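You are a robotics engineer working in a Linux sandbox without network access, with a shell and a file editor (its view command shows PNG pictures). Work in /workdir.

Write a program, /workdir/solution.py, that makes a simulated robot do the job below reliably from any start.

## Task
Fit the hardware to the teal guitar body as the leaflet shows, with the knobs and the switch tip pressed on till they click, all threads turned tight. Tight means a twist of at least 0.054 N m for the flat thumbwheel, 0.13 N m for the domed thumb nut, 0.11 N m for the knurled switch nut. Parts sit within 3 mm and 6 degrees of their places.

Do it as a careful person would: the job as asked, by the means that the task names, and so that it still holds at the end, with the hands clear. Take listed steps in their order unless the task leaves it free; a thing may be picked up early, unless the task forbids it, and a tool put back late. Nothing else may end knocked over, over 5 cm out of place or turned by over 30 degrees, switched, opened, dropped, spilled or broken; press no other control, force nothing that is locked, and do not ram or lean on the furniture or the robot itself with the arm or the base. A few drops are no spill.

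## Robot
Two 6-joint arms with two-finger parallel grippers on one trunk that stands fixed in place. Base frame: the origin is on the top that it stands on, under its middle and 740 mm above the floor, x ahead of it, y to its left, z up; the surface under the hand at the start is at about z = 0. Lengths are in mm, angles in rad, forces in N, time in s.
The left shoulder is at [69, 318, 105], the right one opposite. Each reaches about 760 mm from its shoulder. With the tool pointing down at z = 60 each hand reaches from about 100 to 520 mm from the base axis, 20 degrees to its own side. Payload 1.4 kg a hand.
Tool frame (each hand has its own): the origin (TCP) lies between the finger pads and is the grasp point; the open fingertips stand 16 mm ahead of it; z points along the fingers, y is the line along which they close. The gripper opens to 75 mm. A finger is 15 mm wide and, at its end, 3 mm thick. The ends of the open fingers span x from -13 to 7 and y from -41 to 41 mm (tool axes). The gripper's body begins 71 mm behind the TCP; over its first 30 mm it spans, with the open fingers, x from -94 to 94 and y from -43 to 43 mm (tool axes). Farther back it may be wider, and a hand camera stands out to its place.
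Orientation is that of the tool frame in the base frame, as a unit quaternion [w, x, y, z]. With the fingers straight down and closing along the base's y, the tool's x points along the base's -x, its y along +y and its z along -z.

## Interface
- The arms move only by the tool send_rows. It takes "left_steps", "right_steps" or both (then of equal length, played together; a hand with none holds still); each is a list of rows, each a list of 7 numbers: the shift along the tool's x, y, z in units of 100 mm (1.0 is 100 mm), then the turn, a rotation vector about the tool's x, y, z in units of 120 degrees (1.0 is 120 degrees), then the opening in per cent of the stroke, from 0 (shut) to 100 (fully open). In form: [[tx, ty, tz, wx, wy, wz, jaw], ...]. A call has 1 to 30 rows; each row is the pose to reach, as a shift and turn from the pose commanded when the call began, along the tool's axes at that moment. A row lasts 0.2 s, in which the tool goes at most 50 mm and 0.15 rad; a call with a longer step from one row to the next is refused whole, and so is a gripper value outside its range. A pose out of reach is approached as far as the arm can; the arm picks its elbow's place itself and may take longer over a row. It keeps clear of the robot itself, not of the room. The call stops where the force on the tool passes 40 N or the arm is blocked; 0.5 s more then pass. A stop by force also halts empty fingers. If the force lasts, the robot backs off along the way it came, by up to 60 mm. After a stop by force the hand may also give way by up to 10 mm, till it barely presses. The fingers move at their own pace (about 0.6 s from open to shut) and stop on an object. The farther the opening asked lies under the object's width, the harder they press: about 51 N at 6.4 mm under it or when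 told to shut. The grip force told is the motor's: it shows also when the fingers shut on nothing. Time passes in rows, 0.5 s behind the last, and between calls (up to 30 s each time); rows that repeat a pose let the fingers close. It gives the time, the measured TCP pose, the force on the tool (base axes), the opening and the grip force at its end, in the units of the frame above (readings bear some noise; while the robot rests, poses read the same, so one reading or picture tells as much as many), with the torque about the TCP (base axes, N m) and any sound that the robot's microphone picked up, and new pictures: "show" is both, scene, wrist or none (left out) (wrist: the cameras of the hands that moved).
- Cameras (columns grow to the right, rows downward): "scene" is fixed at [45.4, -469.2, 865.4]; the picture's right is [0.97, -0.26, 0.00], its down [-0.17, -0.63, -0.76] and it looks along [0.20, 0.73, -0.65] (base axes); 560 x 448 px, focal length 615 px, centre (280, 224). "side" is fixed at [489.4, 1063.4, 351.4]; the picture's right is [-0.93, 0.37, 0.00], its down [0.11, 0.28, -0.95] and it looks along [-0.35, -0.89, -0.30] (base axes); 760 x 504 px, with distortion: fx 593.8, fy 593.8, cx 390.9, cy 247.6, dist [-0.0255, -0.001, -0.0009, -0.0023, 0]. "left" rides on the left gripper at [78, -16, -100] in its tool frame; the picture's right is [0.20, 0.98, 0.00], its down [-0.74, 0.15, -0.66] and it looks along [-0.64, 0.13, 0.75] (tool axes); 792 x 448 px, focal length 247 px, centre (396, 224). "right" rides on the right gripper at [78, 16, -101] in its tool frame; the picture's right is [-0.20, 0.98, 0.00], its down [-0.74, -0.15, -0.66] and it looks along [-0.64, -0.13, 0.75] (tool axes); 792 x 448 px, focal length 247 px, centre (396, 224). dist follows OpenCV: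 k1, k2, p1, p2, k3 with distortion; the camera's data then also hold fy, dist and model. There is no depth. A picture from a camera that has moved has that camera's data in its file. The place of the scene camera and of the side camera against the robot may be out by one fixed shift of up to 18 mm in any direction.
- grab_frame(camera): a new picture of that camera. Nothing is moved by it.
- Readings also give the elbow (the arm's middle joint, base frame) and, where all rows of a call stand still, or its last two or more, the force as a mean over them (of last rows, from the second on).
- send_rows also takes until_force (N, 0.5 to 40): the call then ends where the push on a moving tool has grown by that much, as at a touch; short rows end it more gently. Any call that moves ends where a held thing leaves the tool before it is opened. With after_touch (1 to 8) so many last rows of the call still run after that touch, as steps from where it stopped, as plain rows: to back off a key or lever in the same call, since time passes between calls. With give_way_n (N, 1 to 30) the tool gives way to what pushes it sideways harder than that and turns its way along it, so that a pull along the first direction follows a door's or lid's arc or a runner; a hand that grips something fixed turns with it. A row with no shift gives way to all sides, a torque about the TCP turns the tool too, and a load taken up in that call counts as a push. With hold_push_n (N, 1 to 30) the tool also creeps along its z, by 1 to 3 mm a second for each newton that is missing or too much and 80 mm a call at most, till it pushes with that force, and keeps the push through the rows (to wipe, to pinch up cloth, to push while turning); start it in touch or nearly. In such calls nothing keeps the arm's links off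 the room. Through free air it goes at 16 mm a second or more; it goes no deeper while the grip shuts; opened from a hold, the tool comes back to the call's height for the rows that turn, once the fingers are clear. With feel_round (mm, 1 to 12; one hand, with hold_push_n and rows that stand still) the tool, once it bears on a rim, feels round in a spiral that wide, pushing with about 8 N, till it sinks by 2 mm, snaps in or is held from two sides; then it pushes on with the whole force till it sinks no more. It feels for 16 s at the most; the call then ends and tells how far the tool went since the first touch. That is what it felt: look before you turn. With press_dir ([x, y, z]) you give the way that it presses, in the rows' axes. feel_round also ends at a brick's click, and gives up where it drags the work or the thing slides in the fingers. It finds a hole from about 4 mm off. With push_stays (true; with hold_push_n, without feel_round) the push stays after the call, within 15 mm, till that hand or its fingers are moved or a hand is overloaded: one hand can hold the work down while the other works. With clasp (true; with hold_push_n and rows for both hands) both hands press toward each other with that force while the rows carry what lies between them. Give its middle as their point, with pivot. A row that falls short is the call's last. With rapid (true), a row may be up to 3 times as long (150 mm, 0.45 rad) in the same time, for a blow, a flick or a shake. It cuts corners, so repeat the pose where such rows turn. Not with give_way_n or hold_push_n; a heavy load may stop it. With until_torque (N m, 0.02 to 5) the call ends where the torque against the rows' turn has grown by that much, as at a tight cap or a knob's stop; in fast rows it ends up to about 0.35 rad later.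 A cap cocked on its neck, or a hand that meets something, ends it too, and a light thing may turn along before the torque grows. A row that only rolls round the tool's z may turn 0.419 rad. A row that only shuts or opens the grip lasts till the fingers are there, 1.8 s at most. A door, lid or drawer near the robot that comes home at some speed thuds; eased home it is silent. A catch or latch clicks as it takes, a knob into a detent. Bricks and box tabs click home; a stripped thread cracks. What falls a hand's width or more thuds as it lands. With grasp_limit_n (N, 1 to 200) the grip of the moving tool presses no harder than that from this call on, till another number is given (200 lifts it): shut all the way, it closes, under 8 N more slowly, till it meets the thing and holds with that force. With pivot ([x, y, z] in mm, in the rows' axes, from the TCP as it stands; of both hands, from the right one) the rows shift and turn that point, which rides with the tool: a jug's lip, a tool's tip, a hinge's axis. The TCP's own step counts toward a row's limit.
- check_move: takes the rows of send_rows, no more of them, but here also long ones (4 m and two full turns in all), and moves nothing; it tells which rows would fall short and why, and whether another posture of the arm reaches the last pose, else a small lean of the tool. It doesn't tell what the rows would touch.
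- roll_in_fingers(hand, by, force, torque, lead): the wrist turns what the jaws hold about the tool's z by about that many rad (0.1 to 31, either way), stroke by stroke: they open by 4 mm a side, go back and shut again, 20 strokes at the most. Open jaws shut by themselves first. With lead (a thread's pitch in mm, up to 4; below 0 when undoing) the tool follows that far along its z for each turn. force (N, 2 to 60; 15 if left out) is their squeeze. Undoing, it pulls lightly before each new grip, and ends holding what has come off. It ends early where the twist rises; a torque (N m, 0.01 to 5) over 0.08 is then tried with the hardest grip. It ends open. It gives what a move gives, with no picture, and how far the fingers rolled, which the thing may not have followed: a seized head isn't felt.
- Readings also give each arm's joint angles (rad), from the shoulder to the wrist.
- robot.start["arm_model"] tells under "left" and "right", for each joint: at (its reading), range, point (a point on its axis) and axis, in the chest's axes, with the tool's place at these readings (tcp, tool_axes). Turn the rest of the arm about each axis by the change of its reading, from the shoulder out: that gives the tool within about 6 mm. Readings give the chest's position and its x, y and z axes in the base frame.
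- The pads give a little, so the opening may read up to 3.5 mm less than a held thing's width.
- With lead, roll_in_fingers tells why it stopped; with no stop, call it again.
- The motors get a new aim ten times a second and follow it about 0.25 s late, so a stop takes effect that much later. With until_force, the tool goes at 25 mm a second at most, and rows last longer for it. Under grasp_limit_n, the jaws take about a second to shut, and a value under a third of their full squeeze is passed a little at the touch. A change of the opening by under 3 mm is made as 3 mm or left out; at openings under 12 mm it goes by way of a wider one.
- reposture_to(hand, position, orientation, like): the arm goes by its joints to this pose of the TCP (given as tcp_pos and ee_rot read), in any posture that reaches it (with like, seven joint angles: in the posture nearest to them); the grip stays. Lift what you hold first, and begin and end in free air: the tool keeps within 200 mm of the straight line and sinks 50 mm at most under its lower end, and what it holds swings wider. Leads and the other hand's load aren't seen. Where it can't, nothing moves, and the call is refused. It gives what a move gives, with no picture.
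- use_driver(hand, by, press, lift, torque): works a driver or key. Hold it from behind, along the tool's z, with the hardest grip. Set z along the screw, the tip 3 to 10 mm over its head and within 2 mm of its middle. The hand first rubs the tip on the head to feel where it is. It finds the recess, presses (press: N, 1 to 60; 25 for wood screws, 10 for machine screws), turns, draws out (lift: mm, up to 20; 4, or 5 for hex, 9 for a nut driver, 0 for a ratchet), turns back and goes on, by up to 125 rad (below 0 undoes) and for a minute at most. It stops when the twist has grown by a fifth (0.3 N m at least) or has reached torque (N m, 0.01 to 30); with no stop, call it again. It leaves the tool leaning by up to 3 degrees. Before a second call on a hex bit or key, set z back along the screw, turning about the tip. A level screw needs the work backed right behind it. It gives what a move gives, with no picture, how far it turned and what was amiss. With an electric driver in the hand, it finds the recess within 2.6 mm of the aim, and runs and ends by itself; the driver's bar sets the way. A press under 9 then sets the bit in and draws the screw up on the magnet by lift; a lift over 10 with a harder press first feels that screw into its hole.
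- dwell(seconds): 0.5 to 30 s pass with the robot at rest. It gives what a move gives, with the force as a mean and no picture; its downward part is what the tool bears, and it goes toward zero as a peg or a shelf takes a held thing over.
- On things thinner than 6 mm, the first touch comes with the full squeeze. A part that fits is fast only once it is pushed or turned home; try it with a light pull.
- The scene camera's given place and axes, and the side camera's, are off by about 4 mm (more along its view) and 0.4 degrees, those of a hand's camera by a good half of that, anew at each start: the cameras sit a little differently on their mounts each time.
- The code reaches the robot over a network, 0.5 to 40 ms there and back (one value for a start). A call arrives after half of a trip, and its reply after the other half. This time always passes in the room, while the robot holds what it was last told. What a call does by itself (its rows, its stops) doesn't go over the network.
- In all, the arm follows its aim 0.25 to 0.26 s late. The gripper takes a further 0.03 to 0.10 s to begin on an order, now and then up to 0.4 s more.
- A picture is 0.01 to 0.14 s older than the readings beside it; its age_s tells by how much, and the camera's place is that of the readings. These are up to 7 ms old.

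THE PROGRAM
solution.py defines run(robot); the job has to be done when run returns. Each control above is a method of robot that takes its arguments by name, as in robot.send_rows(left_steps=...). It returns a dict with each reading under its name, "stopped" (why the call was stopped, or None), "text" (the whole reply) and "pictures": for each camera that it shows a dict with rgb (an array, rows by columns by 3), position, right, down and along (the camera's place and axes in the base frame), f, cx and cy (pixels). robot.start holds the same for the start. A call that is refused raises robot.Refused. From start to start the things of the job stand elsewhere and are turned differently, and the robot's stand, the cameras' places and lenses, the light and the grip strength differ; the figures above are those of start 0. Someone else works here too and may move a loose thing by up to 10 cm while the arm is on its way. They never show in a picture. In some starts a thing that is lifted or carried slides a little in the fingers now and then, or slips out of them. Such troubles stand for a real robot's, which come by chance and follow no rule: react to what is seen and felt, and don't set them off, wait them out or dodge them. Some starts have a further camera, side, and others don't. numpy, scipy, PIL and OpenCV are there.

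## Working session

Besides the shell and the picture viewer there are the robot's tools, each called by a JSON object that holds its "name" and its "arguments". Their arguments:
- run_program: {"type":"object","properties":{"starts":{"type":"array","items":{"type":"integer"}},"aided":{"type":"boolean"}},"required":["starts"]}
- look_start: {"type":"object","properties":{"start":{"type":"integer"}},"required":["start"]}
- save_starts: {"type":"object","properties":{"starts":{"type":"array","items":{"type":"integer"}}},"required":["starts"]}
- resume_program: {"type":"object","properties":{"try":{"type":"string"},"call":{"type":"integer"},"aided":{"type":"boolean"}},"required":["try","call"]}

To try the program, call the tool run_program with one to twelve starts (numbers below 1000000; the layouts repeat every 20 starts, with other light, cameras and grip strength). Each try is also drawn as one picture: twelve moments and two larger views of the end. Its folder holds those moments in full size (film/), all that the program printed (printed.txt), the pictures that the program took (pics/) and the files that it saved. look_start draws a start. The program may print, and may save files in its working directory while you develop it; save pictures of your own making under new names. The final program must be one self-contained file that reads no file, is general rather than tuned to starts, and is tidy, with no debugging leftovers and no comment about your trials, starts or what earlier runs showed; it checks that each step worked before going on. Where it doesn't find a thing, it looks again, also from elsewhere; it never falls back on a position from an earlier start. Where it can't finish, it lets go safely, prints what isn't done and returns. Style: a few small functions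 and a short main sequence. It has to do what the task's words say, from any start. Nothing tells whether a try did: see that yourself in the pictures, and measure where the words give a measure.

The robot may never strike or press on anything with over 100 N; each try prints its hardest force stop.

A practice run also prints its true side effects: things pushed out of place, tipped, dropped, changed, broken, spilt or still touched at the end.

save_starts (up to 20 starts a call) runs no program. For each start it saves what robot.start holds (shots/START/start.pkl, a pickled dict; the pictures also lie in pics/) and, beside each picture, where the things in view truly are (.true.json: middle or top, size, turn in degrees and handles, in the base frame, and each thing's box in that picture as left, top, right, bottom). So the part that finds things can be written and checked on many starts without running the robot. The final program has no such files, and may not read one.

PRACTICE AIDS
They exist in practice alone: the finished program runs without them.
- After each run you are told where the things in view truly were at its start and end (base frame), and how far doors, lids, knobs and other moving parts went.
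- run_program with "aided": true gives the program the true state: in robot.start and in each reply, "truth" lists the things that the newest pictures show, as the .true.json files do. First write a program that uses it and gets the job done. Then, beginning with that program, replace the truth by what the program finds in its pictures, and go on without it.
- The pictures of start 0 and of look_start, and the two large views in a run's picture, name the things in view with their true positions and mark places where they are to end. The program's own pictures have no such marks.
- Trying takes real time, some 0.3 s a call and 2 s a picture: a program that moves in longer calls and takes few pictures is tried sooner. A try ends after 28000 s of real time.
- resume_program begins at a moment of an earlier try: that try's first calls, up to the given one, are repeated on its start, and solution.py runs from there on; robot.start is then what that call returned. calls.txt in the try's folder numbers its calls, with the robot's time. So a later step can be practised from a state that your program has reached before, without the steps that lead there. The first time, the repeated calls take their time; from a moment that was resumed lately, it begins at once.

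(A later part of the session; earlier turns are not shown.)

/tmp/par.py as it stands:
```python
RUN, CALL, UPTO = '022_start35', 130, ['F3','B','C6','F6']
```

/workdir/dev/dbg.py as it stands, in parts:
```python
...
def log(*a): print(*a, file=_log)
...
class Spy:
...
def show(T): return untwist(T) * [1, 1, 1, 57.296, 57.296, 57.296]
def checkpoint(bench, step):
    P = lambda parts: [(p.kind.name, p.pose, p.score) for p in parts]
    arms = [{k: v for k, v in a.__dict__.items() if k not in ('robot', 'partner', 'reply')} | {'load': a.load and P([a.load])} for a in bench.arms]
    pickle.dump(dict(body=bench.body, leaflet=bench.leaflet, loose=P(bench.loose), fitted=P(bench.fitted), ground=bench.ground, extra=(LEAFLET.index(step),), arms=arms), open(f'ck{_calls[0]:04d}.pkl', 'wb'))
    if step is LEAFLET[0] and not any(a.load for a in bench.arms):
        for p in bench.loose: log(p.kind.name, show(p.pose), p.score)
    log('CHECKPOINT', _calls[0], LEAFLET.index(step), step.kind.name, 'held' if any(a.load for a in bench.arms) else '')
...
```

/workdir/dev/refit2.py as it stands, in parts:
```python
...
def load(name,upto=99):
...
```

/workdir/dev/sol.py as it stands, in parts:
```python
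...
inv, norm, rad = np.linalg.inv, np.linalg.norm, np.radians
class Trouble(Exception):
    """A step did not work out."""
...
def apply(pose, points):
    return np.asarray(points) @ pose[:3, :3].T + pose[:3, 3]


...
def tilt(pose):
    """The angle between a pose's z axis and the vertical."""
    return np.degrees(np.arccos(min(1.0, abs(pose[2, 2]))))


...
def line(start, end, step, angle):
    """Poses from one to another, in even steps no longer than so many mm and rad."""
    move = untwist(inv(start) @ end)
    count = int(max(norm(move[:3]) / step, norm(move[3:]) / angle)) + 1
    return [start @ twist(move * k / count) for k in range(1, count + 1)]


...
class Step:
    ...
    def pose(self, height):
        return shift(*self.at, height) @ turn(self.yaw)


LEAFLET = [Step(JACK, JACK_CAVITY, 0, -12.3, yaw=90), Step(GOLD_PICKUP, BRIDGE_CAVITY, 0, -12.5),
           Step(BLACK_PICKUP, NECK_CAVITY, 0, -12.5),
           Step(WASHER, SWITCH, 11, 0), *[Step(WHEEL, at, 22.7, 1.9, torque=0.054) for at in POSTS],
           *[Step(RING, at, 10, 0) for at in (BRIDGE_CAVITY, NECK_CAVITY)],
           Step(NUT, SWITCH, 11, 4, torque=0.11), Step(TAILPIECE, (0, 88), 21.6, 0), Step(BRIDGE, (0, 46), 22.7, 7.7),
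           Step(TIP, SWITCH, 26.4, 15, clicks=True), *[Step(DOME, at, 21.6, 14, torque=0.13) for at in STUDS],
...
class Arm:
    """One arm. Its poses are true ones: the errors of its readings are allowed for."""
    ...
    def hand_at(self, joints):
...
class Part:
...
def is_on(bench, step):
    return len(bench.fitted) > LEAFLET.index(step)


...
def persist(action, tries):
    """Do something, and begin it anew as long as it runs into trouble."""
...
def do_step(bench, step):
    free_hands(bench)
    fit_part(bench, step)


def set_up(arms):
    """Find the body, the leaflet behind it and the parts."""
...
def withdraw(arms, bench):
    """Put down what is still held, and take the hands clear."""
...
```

```bash
cd /workdir; grep -l "left the tool" runs/*/log.txt 2>/dev/null; echo; grep -n "left the tool" runs/*/log.txt | cut -c1-220; echo; grep -c "slid in" runs/*/log.txt | grep -v ':0'; cat dev/dbg.py | head -120
```

```text
runs/015_start0/log.txt
runs/027_start73/log.txt
runs/028_start63/log.txt
runs/028_start74/log.txt
runs/028_start75/log.txt
runs/036_start81/log.txt
runs/038_start112/log.txt

runs/015_start0/log.txt:211:  #164 t=214.8 rows l n=12  tcp=[246.8, 77.8, 128.2] F=[0.5, 0.5, 0.8] M=[0.04, -0.02, -0.05] gap=0.0 g=36.2 stopped in row 9 (left hand): the held thing left the tool; the commanded pose is n
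runs/027_start73/log.txt:1036:  #673 t=810.0 rows l n=18  z=170.5 Fz=-0.2 gap=0.0 stopped in row 12 (left hand): the held thing left the tool
runs/027_start73/log.txt:1037:TROUBLE the left hand stopped in row 12 (left hand): the held thing left the tool; the commanded pose is now the measured one
runs/028_start63/log.txt:113:  #69 t=96.5 rows l n=24  z=126.0 Fz=1.4 gap=0.0 heard: thud | stopped in row 3 (left hand): the held thing left the tool
runs/028_start63/log.txt:114:TROUBLE the left hand stopped in row 3 (left hand): the held thing left the tool; the commanded pose is now the measured one
runs/028_start74/log.txt:265:  #176 t=205.9 rows r n=2  z=130.7 Fz=-1.2 gap=0.0 stopped in row 2 (right hand): the held thing left the tool
runs/028_start74/log.txt:266:TROUBLE the right hand stopped in row 2 (right hand): the held thing left the tool; the commanded pose is now the measured one
runs/028_start74/log.txt:1087:  #717 t=831.5 rows r n=2  z=129.8 Fz=-1.1 gap=0.0 stopped in row 2 (right hand): the held thing left the tool
runs/028_start74/log.txt:1088:TROUBLE the right hand stopped in row 2 (right hand): the held thing left the tool; the commanded pose is now the measured one
runs/028_start75/log.txt:881:  #547 t=677.0 rows l n=2  z=125.2 Fz=-0.3 gap=0.0 heard: thud | stopped in row 2 (left hand): the held thing left the tool
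runs/028_start75/log.txt:882:TROUBLE the left hand stopped in row 2 (left hand): the held thing left the tool; the commanded pose is now the measured one
runs/036_start81/log.txt:864:  #658 t=697.7 rows l n=4  z=28.3 Fz=1.0 gap=0.0 stopped in row 4 (left hand): the held thing left the tool
runs/036_start81/log.txt:865:TROUBLE the left hand stopped in row 4 (left hand): the held thing left the tool; the commanded pose is now the measured one
runs/038_start112/log.txt:974:  #654 t=786.6 rows l n=2  z=139.0 Fz=-1.0 gap=0.0 stopped in row 2 (left hand): the held thing left the tool
runs/038_start112/log.txt:975:TROUBLE the left hand stopped in row 2 (left hand): the held thing left the tool; the commanded pose is now the measured one

runs/026_start46/log.txt:1
runs/026_start53/log.txt:1
runs/027_start73/log.txt:2
runs/028_start63/log.txt:1
runs/028_start75/log.txt:1
runs/033_start83/log.txt:1
runs/033_start93/log.txt:3
runs/036_start113/log.txt:2
runs/036_start81/log.txt:1
runs/036_start82/log.txt:3
runs/036_start84/log.txt:2
runs/037_start110/log.txt:1
runs/038_start133/log.txt:2
# ---- debug harness
import pickle, time, traceback, os, glob
np.set_printoptions(precision=2, suppress=True, linewidth=200)
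_log = open('log.txt', 'w', buffering=1)
_n = [0]
def log(*a): print(*a, file=_log)
_view_init = View.__init__
def _vi(self, picture, arm):
    _view_init(self, picture, arm); _n[0] += 1; self.n = _n[0]
    cv2.imwrite(f'v{self.n:03d}.png', picture['rgb'][:, :, ::-1], [cv2.IMWRITE_PNG_COMPRESSION, 1])
    pickle.dump(dict(side=arm.side, joints=arm.joints, gap=arm.gap, hand=arm.hand, mount=arm.mount.copy(), truth=_truth[0], call=_calls[0], load=arm.load and (arm.load.kind.name, arm.load.pose.copy()), opening=arm.opening), open(f'v{self.n:03d}.pkl', 'wb'))
    log(f'  [view {self.n}]')
View.__init__ = _vi
_calls = [0]; _truth = [None]; _cpu = [time.process_time()]
class Spy:
    def __init__(s, robot): s._r = robot; s.start = robot.start; s.Refused = robot.Refused
    def __getattr__(s, name):
        f = getattr(s._r, name)
        def call(**k):
            cpu = time.process_time() - _cpu[0]; r = f(**k); _calls[0] += 1; _cpu[0] = time.process_time(); _truth[0] = r.get('truth')
            if cpu > 0.7: log('  cpu %.1f' % cpu)
            if name not in ('grab_frame', 'check_move'):
                side = k.get('hand') or ('left' if 'left_steps' in k else 'right' if 'right_steps' in k else 'left')
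                opts = {a: b for a, b in k.items() if not a.endswith('_steps') and a not in ('press_dir', 'hand')}
                known = ('time_s', 'left_', 'right_', 'chest', 'left joints', 'right joints', 'truth')
                extra = ' | '.join(l for l in r['text'].split('\n') if l and not l.startswith(known) and not l.startswith('stops so far'))
                log(f"  #{_calls[0]} t={r['time_s']} {name.replace('send_rows', 'rows')} {side[0]} n={len(k.get(side + '_steps', []))} {opts or ''} z={r[side + '_tcp_pos'][2]} Fz={r[side + '_contact_force'][2]} gap={r[side + '_finger_gap']} {extra.replace('; the commanded pose is now the measured one', '')}")
            return r
        return call
def show(T): return untwist(T) * [1, 1, 1, 57.296, 57.296, 57.296]
def checkpoint(bench, step):
    P = lambda parts: [(p.kind.name, p.pose, p.score) for p in parts]
    arms = [{k: v for k, v in a.__dict__.items() if k not in ('robot', 'partner', 'reply')} | {'load': a.load and P([a.load])} for a in bench.arms]
    pickle.dump(dict(body=bench.body, leaflet=bench.leaflet, loose=P(bench.loose), fitted=P(bench.fitted), ground=bench.ground, extra=(LEAFLET.index(step),), arms=arms), open(f'ck{_calls[0]:04d}.pkl', 'wb'))
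    if step is LEAFLET[0] and not any(a.load for a in bench.arms):
        for p in bench.loose: log(p.kind.name, show(p.pose), p.score)
    log('CHECKPOINT', _calls[0], LEAFLET.index(step), step.kind.name, 'held' if any(a.load for a in bench.arms) else '')
def restore(robot, name, call):
    d = glob.glob(f'/workdir/runs/{name}*')[0]; s = pickle.load(open(f'{d}/ck{call:04d}.pkl', 'rb')); KN = {k.name: k for k in KINDS}
    for f in ('start.pkl', 'cal.pkl'): open(f, 'wb').write(open(f'{d}/{f}', 'rb').read())
    P = lambda parts: [Part(KN[n], p, sc) for n, p, sc in parts]
    arms = []
    for state in s['arms']:
        a = Arm.__new__(Arm); a.__dict__.update(dict(table=0.0, load=None, clicked=False) | {k: v for k, v in state.items() if k != 'berth'}); a.robot, a.reply = robot, robot.start; arms.append(a)
        a.load = a.load and P(a.load)[0]
    arms[0].partner, arms[1].partner = arms[::-1]; _calls[0] = call
    return Bench(arms, s['body'], s.get('leaflet', s['body'] @ shift(168, 335, -BODY_HEIGHT)), P(s['loose']), P(s['fitted']), s.get('ground', [p[1][:2, 3] for p in s['loose']])), s['extra'][0]
def calibrated(bench):
    robot = bench.arms[0].robot; log('body', show(bench.body))
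    pickle.dump({k: v for k, v in robot.start.items() if k != 'pictures'} | {'pictures': {s: robot.start['pictures'][s] for s in ('left', 'right')}}, open('start.pkl', 'wb'))
    pickle.dump((bench.body, [(a.errors, a.mount) for a in bench.arms], _n[0]), open('cal.pkl', 'wb'))
```

```bash
cd /workdir; for p in 027_start73:1036 028_start63:113 028_start74:265 028_start74:1087 028_start75:881 036_start81:864 038_start112:974; do r=${p%%:*}; n=${p##*:}; echo "=== $r"; sed -n "$((n-14)),$((n+1))p" runs/$r/log.txt | cut -c1-170; done
```

```text
=== 027_start73
  #661 t=800.4 rows l n=1  z=15.2 Fz=1.6 gap=32.4 
  #662 t=801.9 rows l n=5 {'hold_push_n': 3} z=14.3 Fz=4.7 gap=32.4 
  [view 170]
    part [622.94 448.86   3.92   0.     0.    96.22] like 0.87
    landed True [0.21 1.1 ]
  #664 t=802.9 rows l n=1  z=18.5 Fz=2.2 gap=17.3 
  #665 t=803.7 rows l n=1  z=30.9 Fz=-0.4 gap=17.3 
  [view 171]
    held [24.73  0.   -4.18] [ 21.95  -0.11  -4.33  -6.16  30.83 176.78] like 0.21 sup 0.14
TROUBLE the tailpiece slid in the fingers
  #667 t=804.5 rows l n=1  z=30.4 Fz=0.2 gap=17.3 
    check left hand would fall short: row 8, 9, 10 (row 8: the arm would meet the robot's body; short by 37.0 mm and 0.0
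  #671 t=805.7 rows l n=1  z=36.4 Fz=-0.7 gap=17.3 
  #672 t=806.6 rows l n=2  z=120.5 Fz=-2.8 gap=17.3 
  #673 t=810.0 rows l n=18  z=170.5 Fz=-0.2 gap=0.0 stopped in row 12 (left hand): the held thing left the tool
TROUBLE the left hand stopped in row 12 (left hand): the held thing left the tool; the commanded pose is now the measured one
=== 028_start63
  [view 27]
    part [386.33 474.39   1.73   0.    -0.    82.9 ] like 0.89
    landed True [ 0.21 -0.47]
  #62 t=90.7 rows l n=3  z=18.1 Fz=-1.4 gap=42.2 
  #63 t=91.6 rows l n=2  z=24.8 Fz=-2.0 gap=42.2 
  #64 t=92.5 rows l n=1  z=25.0 Fz=0.6 gap=26.3 
  #65 t=93.7 rows l n=3 {'hold_push_n': 3} z=24.6 Fz=5.5 gap=26.3 
    raised -8.899382813344104 -9.072010526781892
  #66 t=94.4 rows l n=1  z=52.8 Fz=-2.3 gap=26.3 
  [view 28]
    held [-0.5   0.   -9.67] [-0.09 -0.09 -9.67  0.    0.15  0.08] like 0.89 sup 0.75
CHECKPOINT 67 0 jack plate held
    ease 0.27170018663781703 180
  #68 t=95.5 rows l n=2  z=123.3 Fz=-2.9 gap=26.3 
  #69 t=96.5 rows l n=24  z=126.0 Fz=1.4 gap=0.0 heard: thud | stopped in row 3 (left hand): the held thing left the tool
TROUBLE the left hand stopped in row 3 (left hand): the held thing left the tool; the commanded pose is now the measured one
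=== 028_start74
  #168 t=199.1 rows r n=5 {'hold_push_n': 3} z=22.5 Fz=4.0 gap=52.0 
  [view 51]
    part [114.42 -76.18   3.07   0.    -0.    29.02] like 0.93
    landed True [1.84 0.4 ]
  #170 t=200.4 rows r n=3  z=30.8 Fz=-1.4 gap=52.0 
  #171 t=201.3 rows r n=2  z=36.8 Fz=-0.6 gap=52.0 
  #172 t=202.3 rows r n=1  z=37.2 Fz=0.5 gap=37.2 
  #173 t=203.4 rows r n=3 {'hold_push_n': 3} z=36.9 Fz=1.5 gap=37.2 
    raised -14.544084607773948 -14.56882945742514
  #174 t=204.2 rows r n=1  z=69.1 Fz=-2.9 gap=37.2 
  [view 52]
    held [ -2.74   0.   -15.17] [ -2.16  -0.15 -15.17   0.     0.27   0.09] like 0.91 sup 0.71
CHECKPOINT 175 1 gold pickup held
    ease 0.3964210935134913 0
  #176 t=205.9 rows r n=2  z=130.7 Fz=-1.2 gap=0.0 stopped in row 2 (right hand): the held thing left the tool
TROUBLE the right hand stopped in row 2 (right hand): the held thing left the tool; the commanded pose is now the measured one
=== 028_start74
  [view 167]
    spot [152.68 -15.72   4.4    0.02  -0.01  58.81] score 0.88 moved [3.14 4.42] -1.1892299285112813
  #710 t=826.0 rows r n=3  z=39.6 Fz=0.1 gap=32.4 
  #711 t=827.0 rows r n=2  z=27.9 Fz=1.0 gap=32.4 
  #712 t=828.5 rows r n=5 {'hold_push_n': 3} z=21.2 Fz=3.6 gap=32.4 
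  [view 168]
    part [ 151.78  -15.34    3.85    0.      0.   -121.21] like 0.79
    landed True [-0.02 -0.46]
  #714 t=829.6 rows r n=1  z=21.3 Fz=2.5 gap=17.2 
  #715 t=830.4 rows r n=1  z=47.2 Fz=-3.3 gap=17.2 
  [view 169]
    held [ 0.02  0.   -0.03] [  0.11   0.14  -0.03   0.18   0.   179.88] like 0.85 sup 0.67
CHECKPOINT 716 9 tailpiece held
    ease 0.29371089834860187 180
  #717 t=831.5 rows r n=2  z=129.8 Fz=-1.1 gap=0.0 stopped in row 2 (right hand): the held thing left the tool
TROUBLE the right hand stopped in row 2 (right hand): the held thing left the tool; the commanded pose is now the measured one
=== 028_start75
  [view 145]
    spot [149.   121.55   3.24   0.03   0.   151.61] score 0.76 moved [-2.33  1.36] 1.610288032324405
  #540 t=671.4 rows l n=3  z=34.4 Fz=0.0 gap=32.3 
  #541 t=672.4 rows l n=2  z=23.6 Fz=0.8 gap=32.3 
  #542 t=673.9 rows l n=5 {'hold_push_n': 3} z=16.8 Fz=3.1 gap=32.3 
  [view 146]
    part [150.9  121.76   3.02   0.    -0.   150.5 ] like 0.80
    landed True [-1.87 -1.12]
  #544 t=675.0 rows l n=1  z=17.0 Fz=2.1 gap=17.3 
  #545 t=675.7 rows l n=1  z=47.0 Fz=-2.2 gap=17.3 
  [view 147]
    held [ 1.9   0.   -0.06] [   1.93   -0.45   -0.06    0.18   -0.   -179.66] like 0.86 sup 0.78
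CHECKPOINT 546 9 tailpiece held
    ease 0.38621700432777617 180
  #547 t=677.0 rows l n=2  z=125.2 Fz=-0.3 gap=0.0 heard: thud | stopped in row 2 (left hand): the held thing left the tool
TROUBLE the left hand stopped in row 2 (left hand): the held thing left the tool; the commanded pose is now the measured one
=== 036_start81
  #645 t=681.6 rows l n=5  z=126.5 Fz=-1.5 gap=33.0 
  #646 t=682.8 rows l n=3  z=54.5 Fz=0.8 gap=33.0 
  [view 137]
    spot [363.93 336.19   0.17  -0.     0.     0.04] score 0.97 moved [-4.1  -0.73] 0
  #648 t=684.1 rows l n=3  z=28.8 Fz=2.2 gap=33.0 
  #649 t=685.0 rows l n=2  z=21.7 Fz=1.9 gap=33.0 
  #650 t=686.6 rows l n=5 {'hold_push_n': 3} z=15.8 Fz=3.6 gap=33.0 
  [view 138]
    part [363.89 334.46   0.58  -0.     0.   -33.1 ] like 0.94
    landed True [0.76 2.11]
  #652 t=687.6 rows l n=1  z=15.7 Fz=3.7 gap=18.3 
  #653 t=688.5 rows l n=1  z=43.7 Fz=-2.2 gap=18.3 
  #656 t=689.8 rows l n=2  z=125.6 Fz=-3.5 gap=18.3 
  #657 t=696.4 rows l n=30  z=125.8 Fz=-0.8 gap=18.3 
  #658 t=697.7 rows l n=4  z=28.3 Fz=1.0 gap=0.0 stopped in row 4 (left hand): the held thing left the tool
TROUBLE the left hand stopped in row 4 (left hand): the held thing left the tool; the commanded pose is now the measured one
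=== 038_start112
  #640 t=775.0 rows r n=18  z=128.3 Fz=0.5 gap=32.4 
  #642 t=777.1 rows l n=7  z=135.2 Fz=-2.0 gap=32.4 
  #643 t=778.1 rows l n=2  z=133.4 Fz=-4.2 gap=32.4 
  #644 t=779.2 rows l n=3  z=59.1 Fz=-0.7 gap=32.4 
  [view 150]
    spot [535.77 298.41  -2.03  -0.08   0.1   80.46] score 0.92 moved [ 2.56 -1.63] 0.0028348259868948844
  #646 t=780.6 rows l n=3  z=35.2 Fz=1.0 gap=32.4 
  #647 t=781.9 rows l n=4  z=30.6 Fz=0.7 gap=32.4 
  #648 t=783.5 rows l n=5 {'hold_push_n': 3} z=20.0 Fz=1.2 gap=32.4 
  [view 151]
    part [536.2  298.03  -3.35  -0.     0.    80.48] like 0.90
    landed True [ 1.64 -1.25]
  #650 t=784.5 rows l n=1  z=19.8 Fz=0.5 gap=17.2 
  #651 t=785.3 rows l n=1  z=52.8 Fz=-3.4 gap=17.2 
  #654 t=786.6 rows l n=2  z=139.0 Fz=-1.0 gap=0.0 stopped in row 2 (left hand): the held thing left the tool
TROUBLE the left hand stopped in row 2 (left hand): the held thing left the tool; the commanded pose is now the measured one
```

```bash
cd /workdir; python3 -c "
import json,glob
f=sorted(glob.glob('shots/*/*scene.true.json')+glob.glob('shots/*/pics/*scene.true.json'))[0]; print(f); d=json.load(open(f)); print(json.dumps(d)[:900])"; cat dev/e_mech.py dev/e_res.py dev/res.sh dev/sm.sh dev/build.py dev/final.py; ls runs/038_start112 | grep -v '^v[0-9]' | head -40
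```

```text
shots/0/pics/000_scene.true.json
{"time_s": 0.0, "things": [{"name": "open black pickup", "centre": [230.0, 325.0, 13.0], "size": [38.0, 70.0, 26.0], "yaw": -34.0, "tilt": 0, "foot_top_z": [0.0, 26.0], "box": [248, 260, 278, 297]}, {"name": "cream pickup ring", "centre": [375.0, 330.0, 4.0], "size": [48.0, 90.0, 8.0], "yaw": 0.0, "tilt": 0, "foot_top_z": [0.0, 8.0], "box": [315, 247, 352, 284]}, {"name": "covered gold pickup", "centre": [306.0, 317.0, 13.0], "size": [38.0, 70.0, 26.0], "yaw": -7.0, "tilt": 0, "foot_top_z": [0.0, 26.0], "box": [289, 256, 315, 291]}, {"name": "cream pickup ring", "centre": [455.0, 327.0, 4.0], "size": [48.0, 90.0, 8.0], "yaw": 12.0, "tilt": 0, "foot_top_z": [0.0, 8.0], "box": [350, 241, 394, 278]}, {"name": "saddle bridge", "centre": [495.0, 496.0, 7.0], "size": [14.0, 90.0, 13.0], "yaw": -2.0, "tilt": 0, "foot_top_z": [0.0, 13.0], "box": [351, 190, 369, 218]}, {"name": "tailpiece", "cent
_run = run
def run(robot):
    try: _run(Spy(robot))
    except Exception: log(traceback.format_exc()); print('CRASH')
def run(robot):
    robot = Spy(robot)
    bench, k = restore(robot, RUN, CALL)
    try:
        if any(arm.load for arm in bench.arms):
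            try: fit_part(bench, LEAFLET[k])
            except Trouble as trouble: log('TROUBLE', trouble); persist(lambda: do_step(bench, LEAFLET[k]), 8)
            k += 1
        for step in LEAFLET[k:UPTO]:
            checkpoint(bench, step)
            persist(lambda: do_step(bench, step), 8)
    except Exception: log(traceback.format_exc())
# usage: res.sh RUN CALL UPTO [file]
cd /workdir/dev; echo "RUN, CALL, UPTO = '$1', $2, $3" > /tmp/par.py; python3 build.py dbg.py /tmp/par.py ${4:-e_res.py}
# summary of a run
bash /workdir/dev/lq.sh $1 > /tmp/$1.txt
python3 - /tmp/$1.txt <<'P'
import sys,re
L=open(sys.argv[1]).read().split('\n');out=[];last=None
for i,l in enumerate(L):
    if l.startswith('CHECKPOINT') and 'held' not in l: out.append('\n%d:%s'%(i+1,l[11:].strip()))
    elif 'TROUBLE' in l: out.append('[%d %s]'%(i+1,l[l.index('TROUBLE')+8:][:60]))
    elif l.startswith(' AT'):
        x=re.findall(r'-?\d+\.?\d*',l);out.append('AT(%.1f %.1f %.1f)'%tuple(map(float,x[2:5])))
    elif l.startswith(' pull'):
        x=re.findall(r'-?\d+\.?\d*',l);out.append('pull(%s>%s)'%(x[2],x[5]))
    elif l.startswith(' arm '): out.append(l[5]+l.split()[-1])
    elif l.startswith(' turned') and float(l.split()[1])<30: out.append('tight@%.0f'%float(l.split()[2]))
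    elif l.startswith(' sits'):
        x=[float(t) for t in re.findall(r'-?\d+\.?\d*',l+L[i+1])];n=len(x)//2;out.append('sits %.2f@%.1f'%max(zip(x[:n],x[n:])))
    elif 'heard' in l: out.append(re.search(r'heard: *(\w+)',l).group(1))
    elif 'landed False' in l: out.append('noland')
    elif 'BODY' in l: out.append('BODY')
    elif 'dropped' in l: out.append(l[:100])
    elif 'Error' in l or 'Lost' in l: out.append(l[:100])
    elif 'moved [' in l:
        x=[float(t) for t in re.findall(r'-?\d+\.?\d*',l[l.index('moved'):])];out.append('.' if x[0]**2+x[1]**2<100 else 'moved%.0f,%.0f'%(x[0],x[1]))
print(*out)
P
import glob,sys,os
root=os.path.dirname(os.path.dirname(os.path.abspath(__file__)))
src=''.join(open(f).read() for f in sorted(glob.glob(root+'/src/[0-9]*.py')))
open(root+'/dev/sol.py','w').write(src)
extra=''.join('\n\n'+open(f).read() for f in sys.argv[1:])
open(root+'/solution.py','w').write(src+extra)
# the clean build: the sources without their logging lines
import glob,re,ast
src=''.join(open(f).read() for f in sorted(glob.glob('/workdir/src/[0-9]*.py')))
src=''.join(l for l in src.splitlines(True) if not re.match(r'\s*(log|checkpoint|calibrated)\(',l))
ast.parse(src);assert not re.search(r'(?<![.\w])(log|checkpoint|calibrated|show)\(',src)
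open('/workdir/solution.py','w').write(src);print(len(src.splitlines()),'lines, widest',max(map(len,src.splitlines())))
cal.pkl
calls.txt
ck0067.pkl
ck0111.pkl
ck0126.pkl
ck0166.pkl
ck0182.pkl
ck0202.pkl
ck0218.pkl
ck0255.pkl
ck0280.pkl
ck0294.pkl
ck0352.pkl
ck0371.pkl
ck0433.pkl
ck0472.pkl
ck0488.pkl
ck0527.pkl
ck0542.pkl
ck0556.pkl
ck0635.pkl
film
film.png
log.txt
pics
printed.txt
solution.py
start.pkl
```

```bash
cd /workdir/dev; cat > e_drop.py <<'E'
# experiment: let every part fall once while it is carried, and see what the recovery makes of it
import random
_armed = [None]; _dropped = set(); _step = [None]
_play, _take, _look_round = Arm.play, take, look_round
def play(self, waypoints, step=47, **options):
    if self.load and _armed[0] and not options:
        poses = [self.reading]
        for w in waypoints: poses += line(poses[-1], w, step, 0.14)
        poses = poses[:30]
        high = [k for k, p in enumerate(poses) if k and p[2, 3] > 95]
        if high and (_armed[0] == 'rise' or len(high) >= 3):
            k = high[0] if _armed[0] == 'rise' else min(random.choice(high), random.choice(high)) if random.random() < 0.5 else random.choice(high)
            rows = self.rows(poses[0], poses[1:k + 2] + ([] if k + 1 < len(poses) else [poses[-1]]))
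            rows[-1][6] = min(100, (self.load.kind.size[1] + 16) / 0.75)
            log('DROP', self.load.kind.name, _armed[0], 'row', k, 'of', len(poses) - 1, 'part', show(self.hand_at(self.joints) @ self.load.pose))
            _armed[0] = None; _dropped.add(_step[0])
            self.reply = self.robot.send_rows(**{self.side + '_steps': rows})
            log('DROPPED at', show(self.hand @ self.load.pose), 'tilt %.0f' % tilt(self.hand @ self.load.pose))
            raise Trouble('the held thing left the tool')
    return _play(self, waypoints, step, **options)
Arm.play = play
def take(bench, arm, part, hand, height=0):
    _take(bench, arm, part, hand, height)
    direct = traceback.extract_stack()[-2].line.count('kind.grip')
    if _step[0] not in _dropped and (direct or random.random() < 0.5) and _step[0] in DROPS:
        _armed[0] = 'rise' if random.random() < 0.3 else 'swing'
def look_round(bench, arm, kind):
    spot = arm.hand[:2, 3]
    _look_round(bench, arm, kind)
    for t in _truth[0] or []:
        if norm(np.array(t['centre'][:2]) - spot) < 130 and (t['tilt'] > 3 or sorted(t['size'][:2]) and abs(max(t['size']) - max(kind.size)) < 3):
            log('TRUTH', t['name'], t['centre'], 'tilt', t['tilt'], t['foot_top_z'], 'in body', apply(inv(bench.body), t['centre']))
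def run(robot):
    robot = Spy(robot)
    random.seed(int(sum(robot.start['left_tcp_pos']) * 10) + SEED)
    arms = [Arm(robot, 'left'), Arm(robot, 'right')]
    arms[0].partner, arms[1].partner = arms[::-1]
    try:
        bench = persist(lambda: set_up(arms), 2)
        for k, step in enumerate(LEAFLET):
            checkpoint(bench, step); _step[0] = k
            try:
                persist(lambda: do_step(bench, step), 7)
                log('RESULT', k, step.kind.name, 'ok', k in _dropped)
            except Lost as reason:
                log('RESULT', k, step.kind.name, 'LOST', reason)
                if not is_on(bench, step): bench.fitted.append(Part(step.kind, step.pose(step.seat)))
            _armed[0] = None
        withdraw(arms, bench)
    except Exception: log(traceback.format_exc()); print('CRASH')
E
echo "SEED, DROPS = 1, range(18)" > /tmp/par.py; python3 build.py dbg.py /tmp/par.py e_drop.py
```

```text
(no output)
```

{"name": "run_program", "arguments": {"starts": [112,73,100,105], "aided": true}}

```text
start 112: the program ran to its end; ended at 4172 s after 4104 calls; force stops 2, the hardest at 40 N; side effects: hw knob0 on the floor; picture: runs/039_start112/film.png
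truly, at the start (base frame, mm): open black pickup middle [150.0, 45.0, 13.0], turned -4.0 degrees; cream pickup ring middle [384.0, 128.0, 4.0], turned -7.0 degrees; covered gold pickup middle [252.0, 134.0, 13.0], turned 1.0 degrees; cream pickup ring middle [463.0, 147.0, 4.0], turned 7.0 degrees; saddle bridge middle [481.0, 265.0, 7.0], turned 27.0 degrees; tailpiece middle [548.0, 297.0, 7.0], turned -10.0 degrees; jack plate middle [384.0, 293.0, 9.0], turned -96.0 degrees; cream switch washer middle [331.0, 233.0, 2.0], turned -94.0 degrees; flat thumbwheel middle [233.0, 321.0, 3.0], turned -100.0 degrees; domed thumb nut middle [157.0, 312.0, 7.0], turned -118.0 degrees; flat thumbwheel middle [115.0, 171.0, 3.0], turned -82.0 degrees; domed thumb nut middle [176.0, 231.0, 7.0], turned -114.0 degrees; black knob middle [335.0, 341.0, 8.0], turned -76.0 degrees; black knob middle [381.0, 222.0, 8.0], turned -95.0 degrees; orange knob middle [271.0, 274.0, 8.0], turned -96.0 degrees; orange knob middle [197.0, 129.0, 8.0], turned -79.0 degrees
truly, at the end (base frame, mm):

start 73: the program ran to its end; ended at 3246 s after 11935 calls; force stops 4, the hardest at 43 N; side effects: none; picture: runs/039_start73/film.png
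truly, at the start (base frame, mm): open black pickup middle [148.0, 227.0, 13.0], turned 12.0 degrees; cream pickup ring middle [377.0, 322.0, 4.0], turned -11.0 degrees; covered gold pickup middle [261.0, 321.0, 13.0], turned 0.0 degrees; cream pickup ring middle [474.0, 318.0, 4.0], turned -1.0 degrees; saddle bridge middle [476.0, 449.0, 7.0], turned -19.0 degrees; tailpiece middle [591.0, 473.0, 7.0], turned 10.0 degrees; jack plate middle [369.0, 520.0, 9.0], turned -85.0 degrees; cream switch washer middle [301.0, 425.0, 2.0], turned -92.0 degrees; flat thumbwheel middle [147.0, 397.0, 3.0], turned -101.0 degrees; domed thumb nut middle [261.0, 511.0, 7.0], turned -60.0 degrees; flat thumbwheel middle [178.0, 471.0, 3.0], turned -75.0 degrees; domed thumb nut middle [313.0, 367.0, 7.0], turned -75.0 degrees; black knob middle [423.0, 522.0, 8.0], turned -119.0 degrees; black knob middle [310.0, 503.0, 8.0], turned -104.0 degrees; orange knob middle [171.0, 319.0, 8.0], turned -87.0 degrees; orange knob middle [240.0, 419.0, 8.0], turned -100.0 degrees
truly, at the end (base frame, mm):

start 100: the program ran to its end; ended at 4065 s after 3554 calls; force stops 0; side effects: none; picture: runs/039_start100/film.png
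truly, at the start (base frame, mm): open black pickup middle [230.0, 325.0, 13.0], turned -34.0 degrees; cream pickup ring middle [375.0, 330.0, 4.0], turned 0.0 degrees; covered gold pickup middle [306.0, 317.0, 13.0], turned -7.0 degrees; cream pickup ring middle [455.0, 327.0, 4.0], turned 12.0 degrees; saddle bridge middle [495.0, 496.0, 7.0], turned -2.0 degrees; tailpiece middle [549.0, 496.0, 7.0], turned 5.0 degrees; jack plate middle [441.0, 422.0, 9.0], turned -64.0 degrees; cream switch washer middle [271.0, 415.0, 2.0], turned -67.0 degrees; flat thumbwheel middle [151.0, 505.0, 3.0], turned -61.0 degrees; domed thumb nut middle [251.0, 536.0, 7.0], turned -86.0 degrees; flat thumbwheel middle [210.0, 513.0, 3.0], turned -62.0 degrees; domed thumb nut middle [176.0, 430.0, 7.0], turned -87.0 degrees; black knob middle [294.0, 551.0, 8.0], turned -86.0 degrees; black knob middle [359.0, 473.0, 8.0], turned -71.0 degrees; orange knob middle [288.0, 484.0, 8.0], turned -87.0 degrees; orange knob middle [140.0, 306.0, 8.0], turned -126.0 degrees
truly, at the end (base frame, mm):

start 105: the program ran to its end; ended at 2887 s after 2745 calls; force stops 0; side effects: none; picture: runs/039_start105/film.png
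truly, at the start (base frame, mm): open black pickup middle [108.0, 154.0, 13.0], turned 34.0 degrees; cream pickup ring middle [333.0, 285.0, 4.0], turned -3.0 degrees; covered gold pickup middle [187.0, 289.0, 13.0], turned 29.0 degrees; cream pickup ring middle [406.0, 265.0, 4.0], turned 7.0 degrees; saddle bridge middle [438.0, 387.0, 7.0], turned -14.0 degrees; tailpiece middle [526.0, 447.0, 7.0], turned 8.0 degrees; jack plate middle [376.0, 452.0, 9.0], turned -89.0 degrees; cream switch washer middle [282.0, 370.0, 2.0], turned -106.0 degrees; flat thumbwheel middle [144.0, 460.0, 3.0], turned -117.0 degrees; domed thumb nut middle [153.0, 393.0, 7.0], turned -58.0 degrees; flat thumbwheel middle [226.0, 421.0, 3.0], turned -77.0 degrees; domed thumb nut middle [279.0, 303.0, 7.0], turned -102.0 degrees; black knob middle [236.0, 465.0, 8.0], turned -94.0 degrees; black knob middle [294.0, 462.0, 8.0], turned -126.0 degrees; orange knob middle [229.0, 369.0, 8.0], turned -93.0 degrees; orange knob middle [269.0, 241.0, 8.0], turned -95.0 degrees
truly, at the end (base frame, mm):
```

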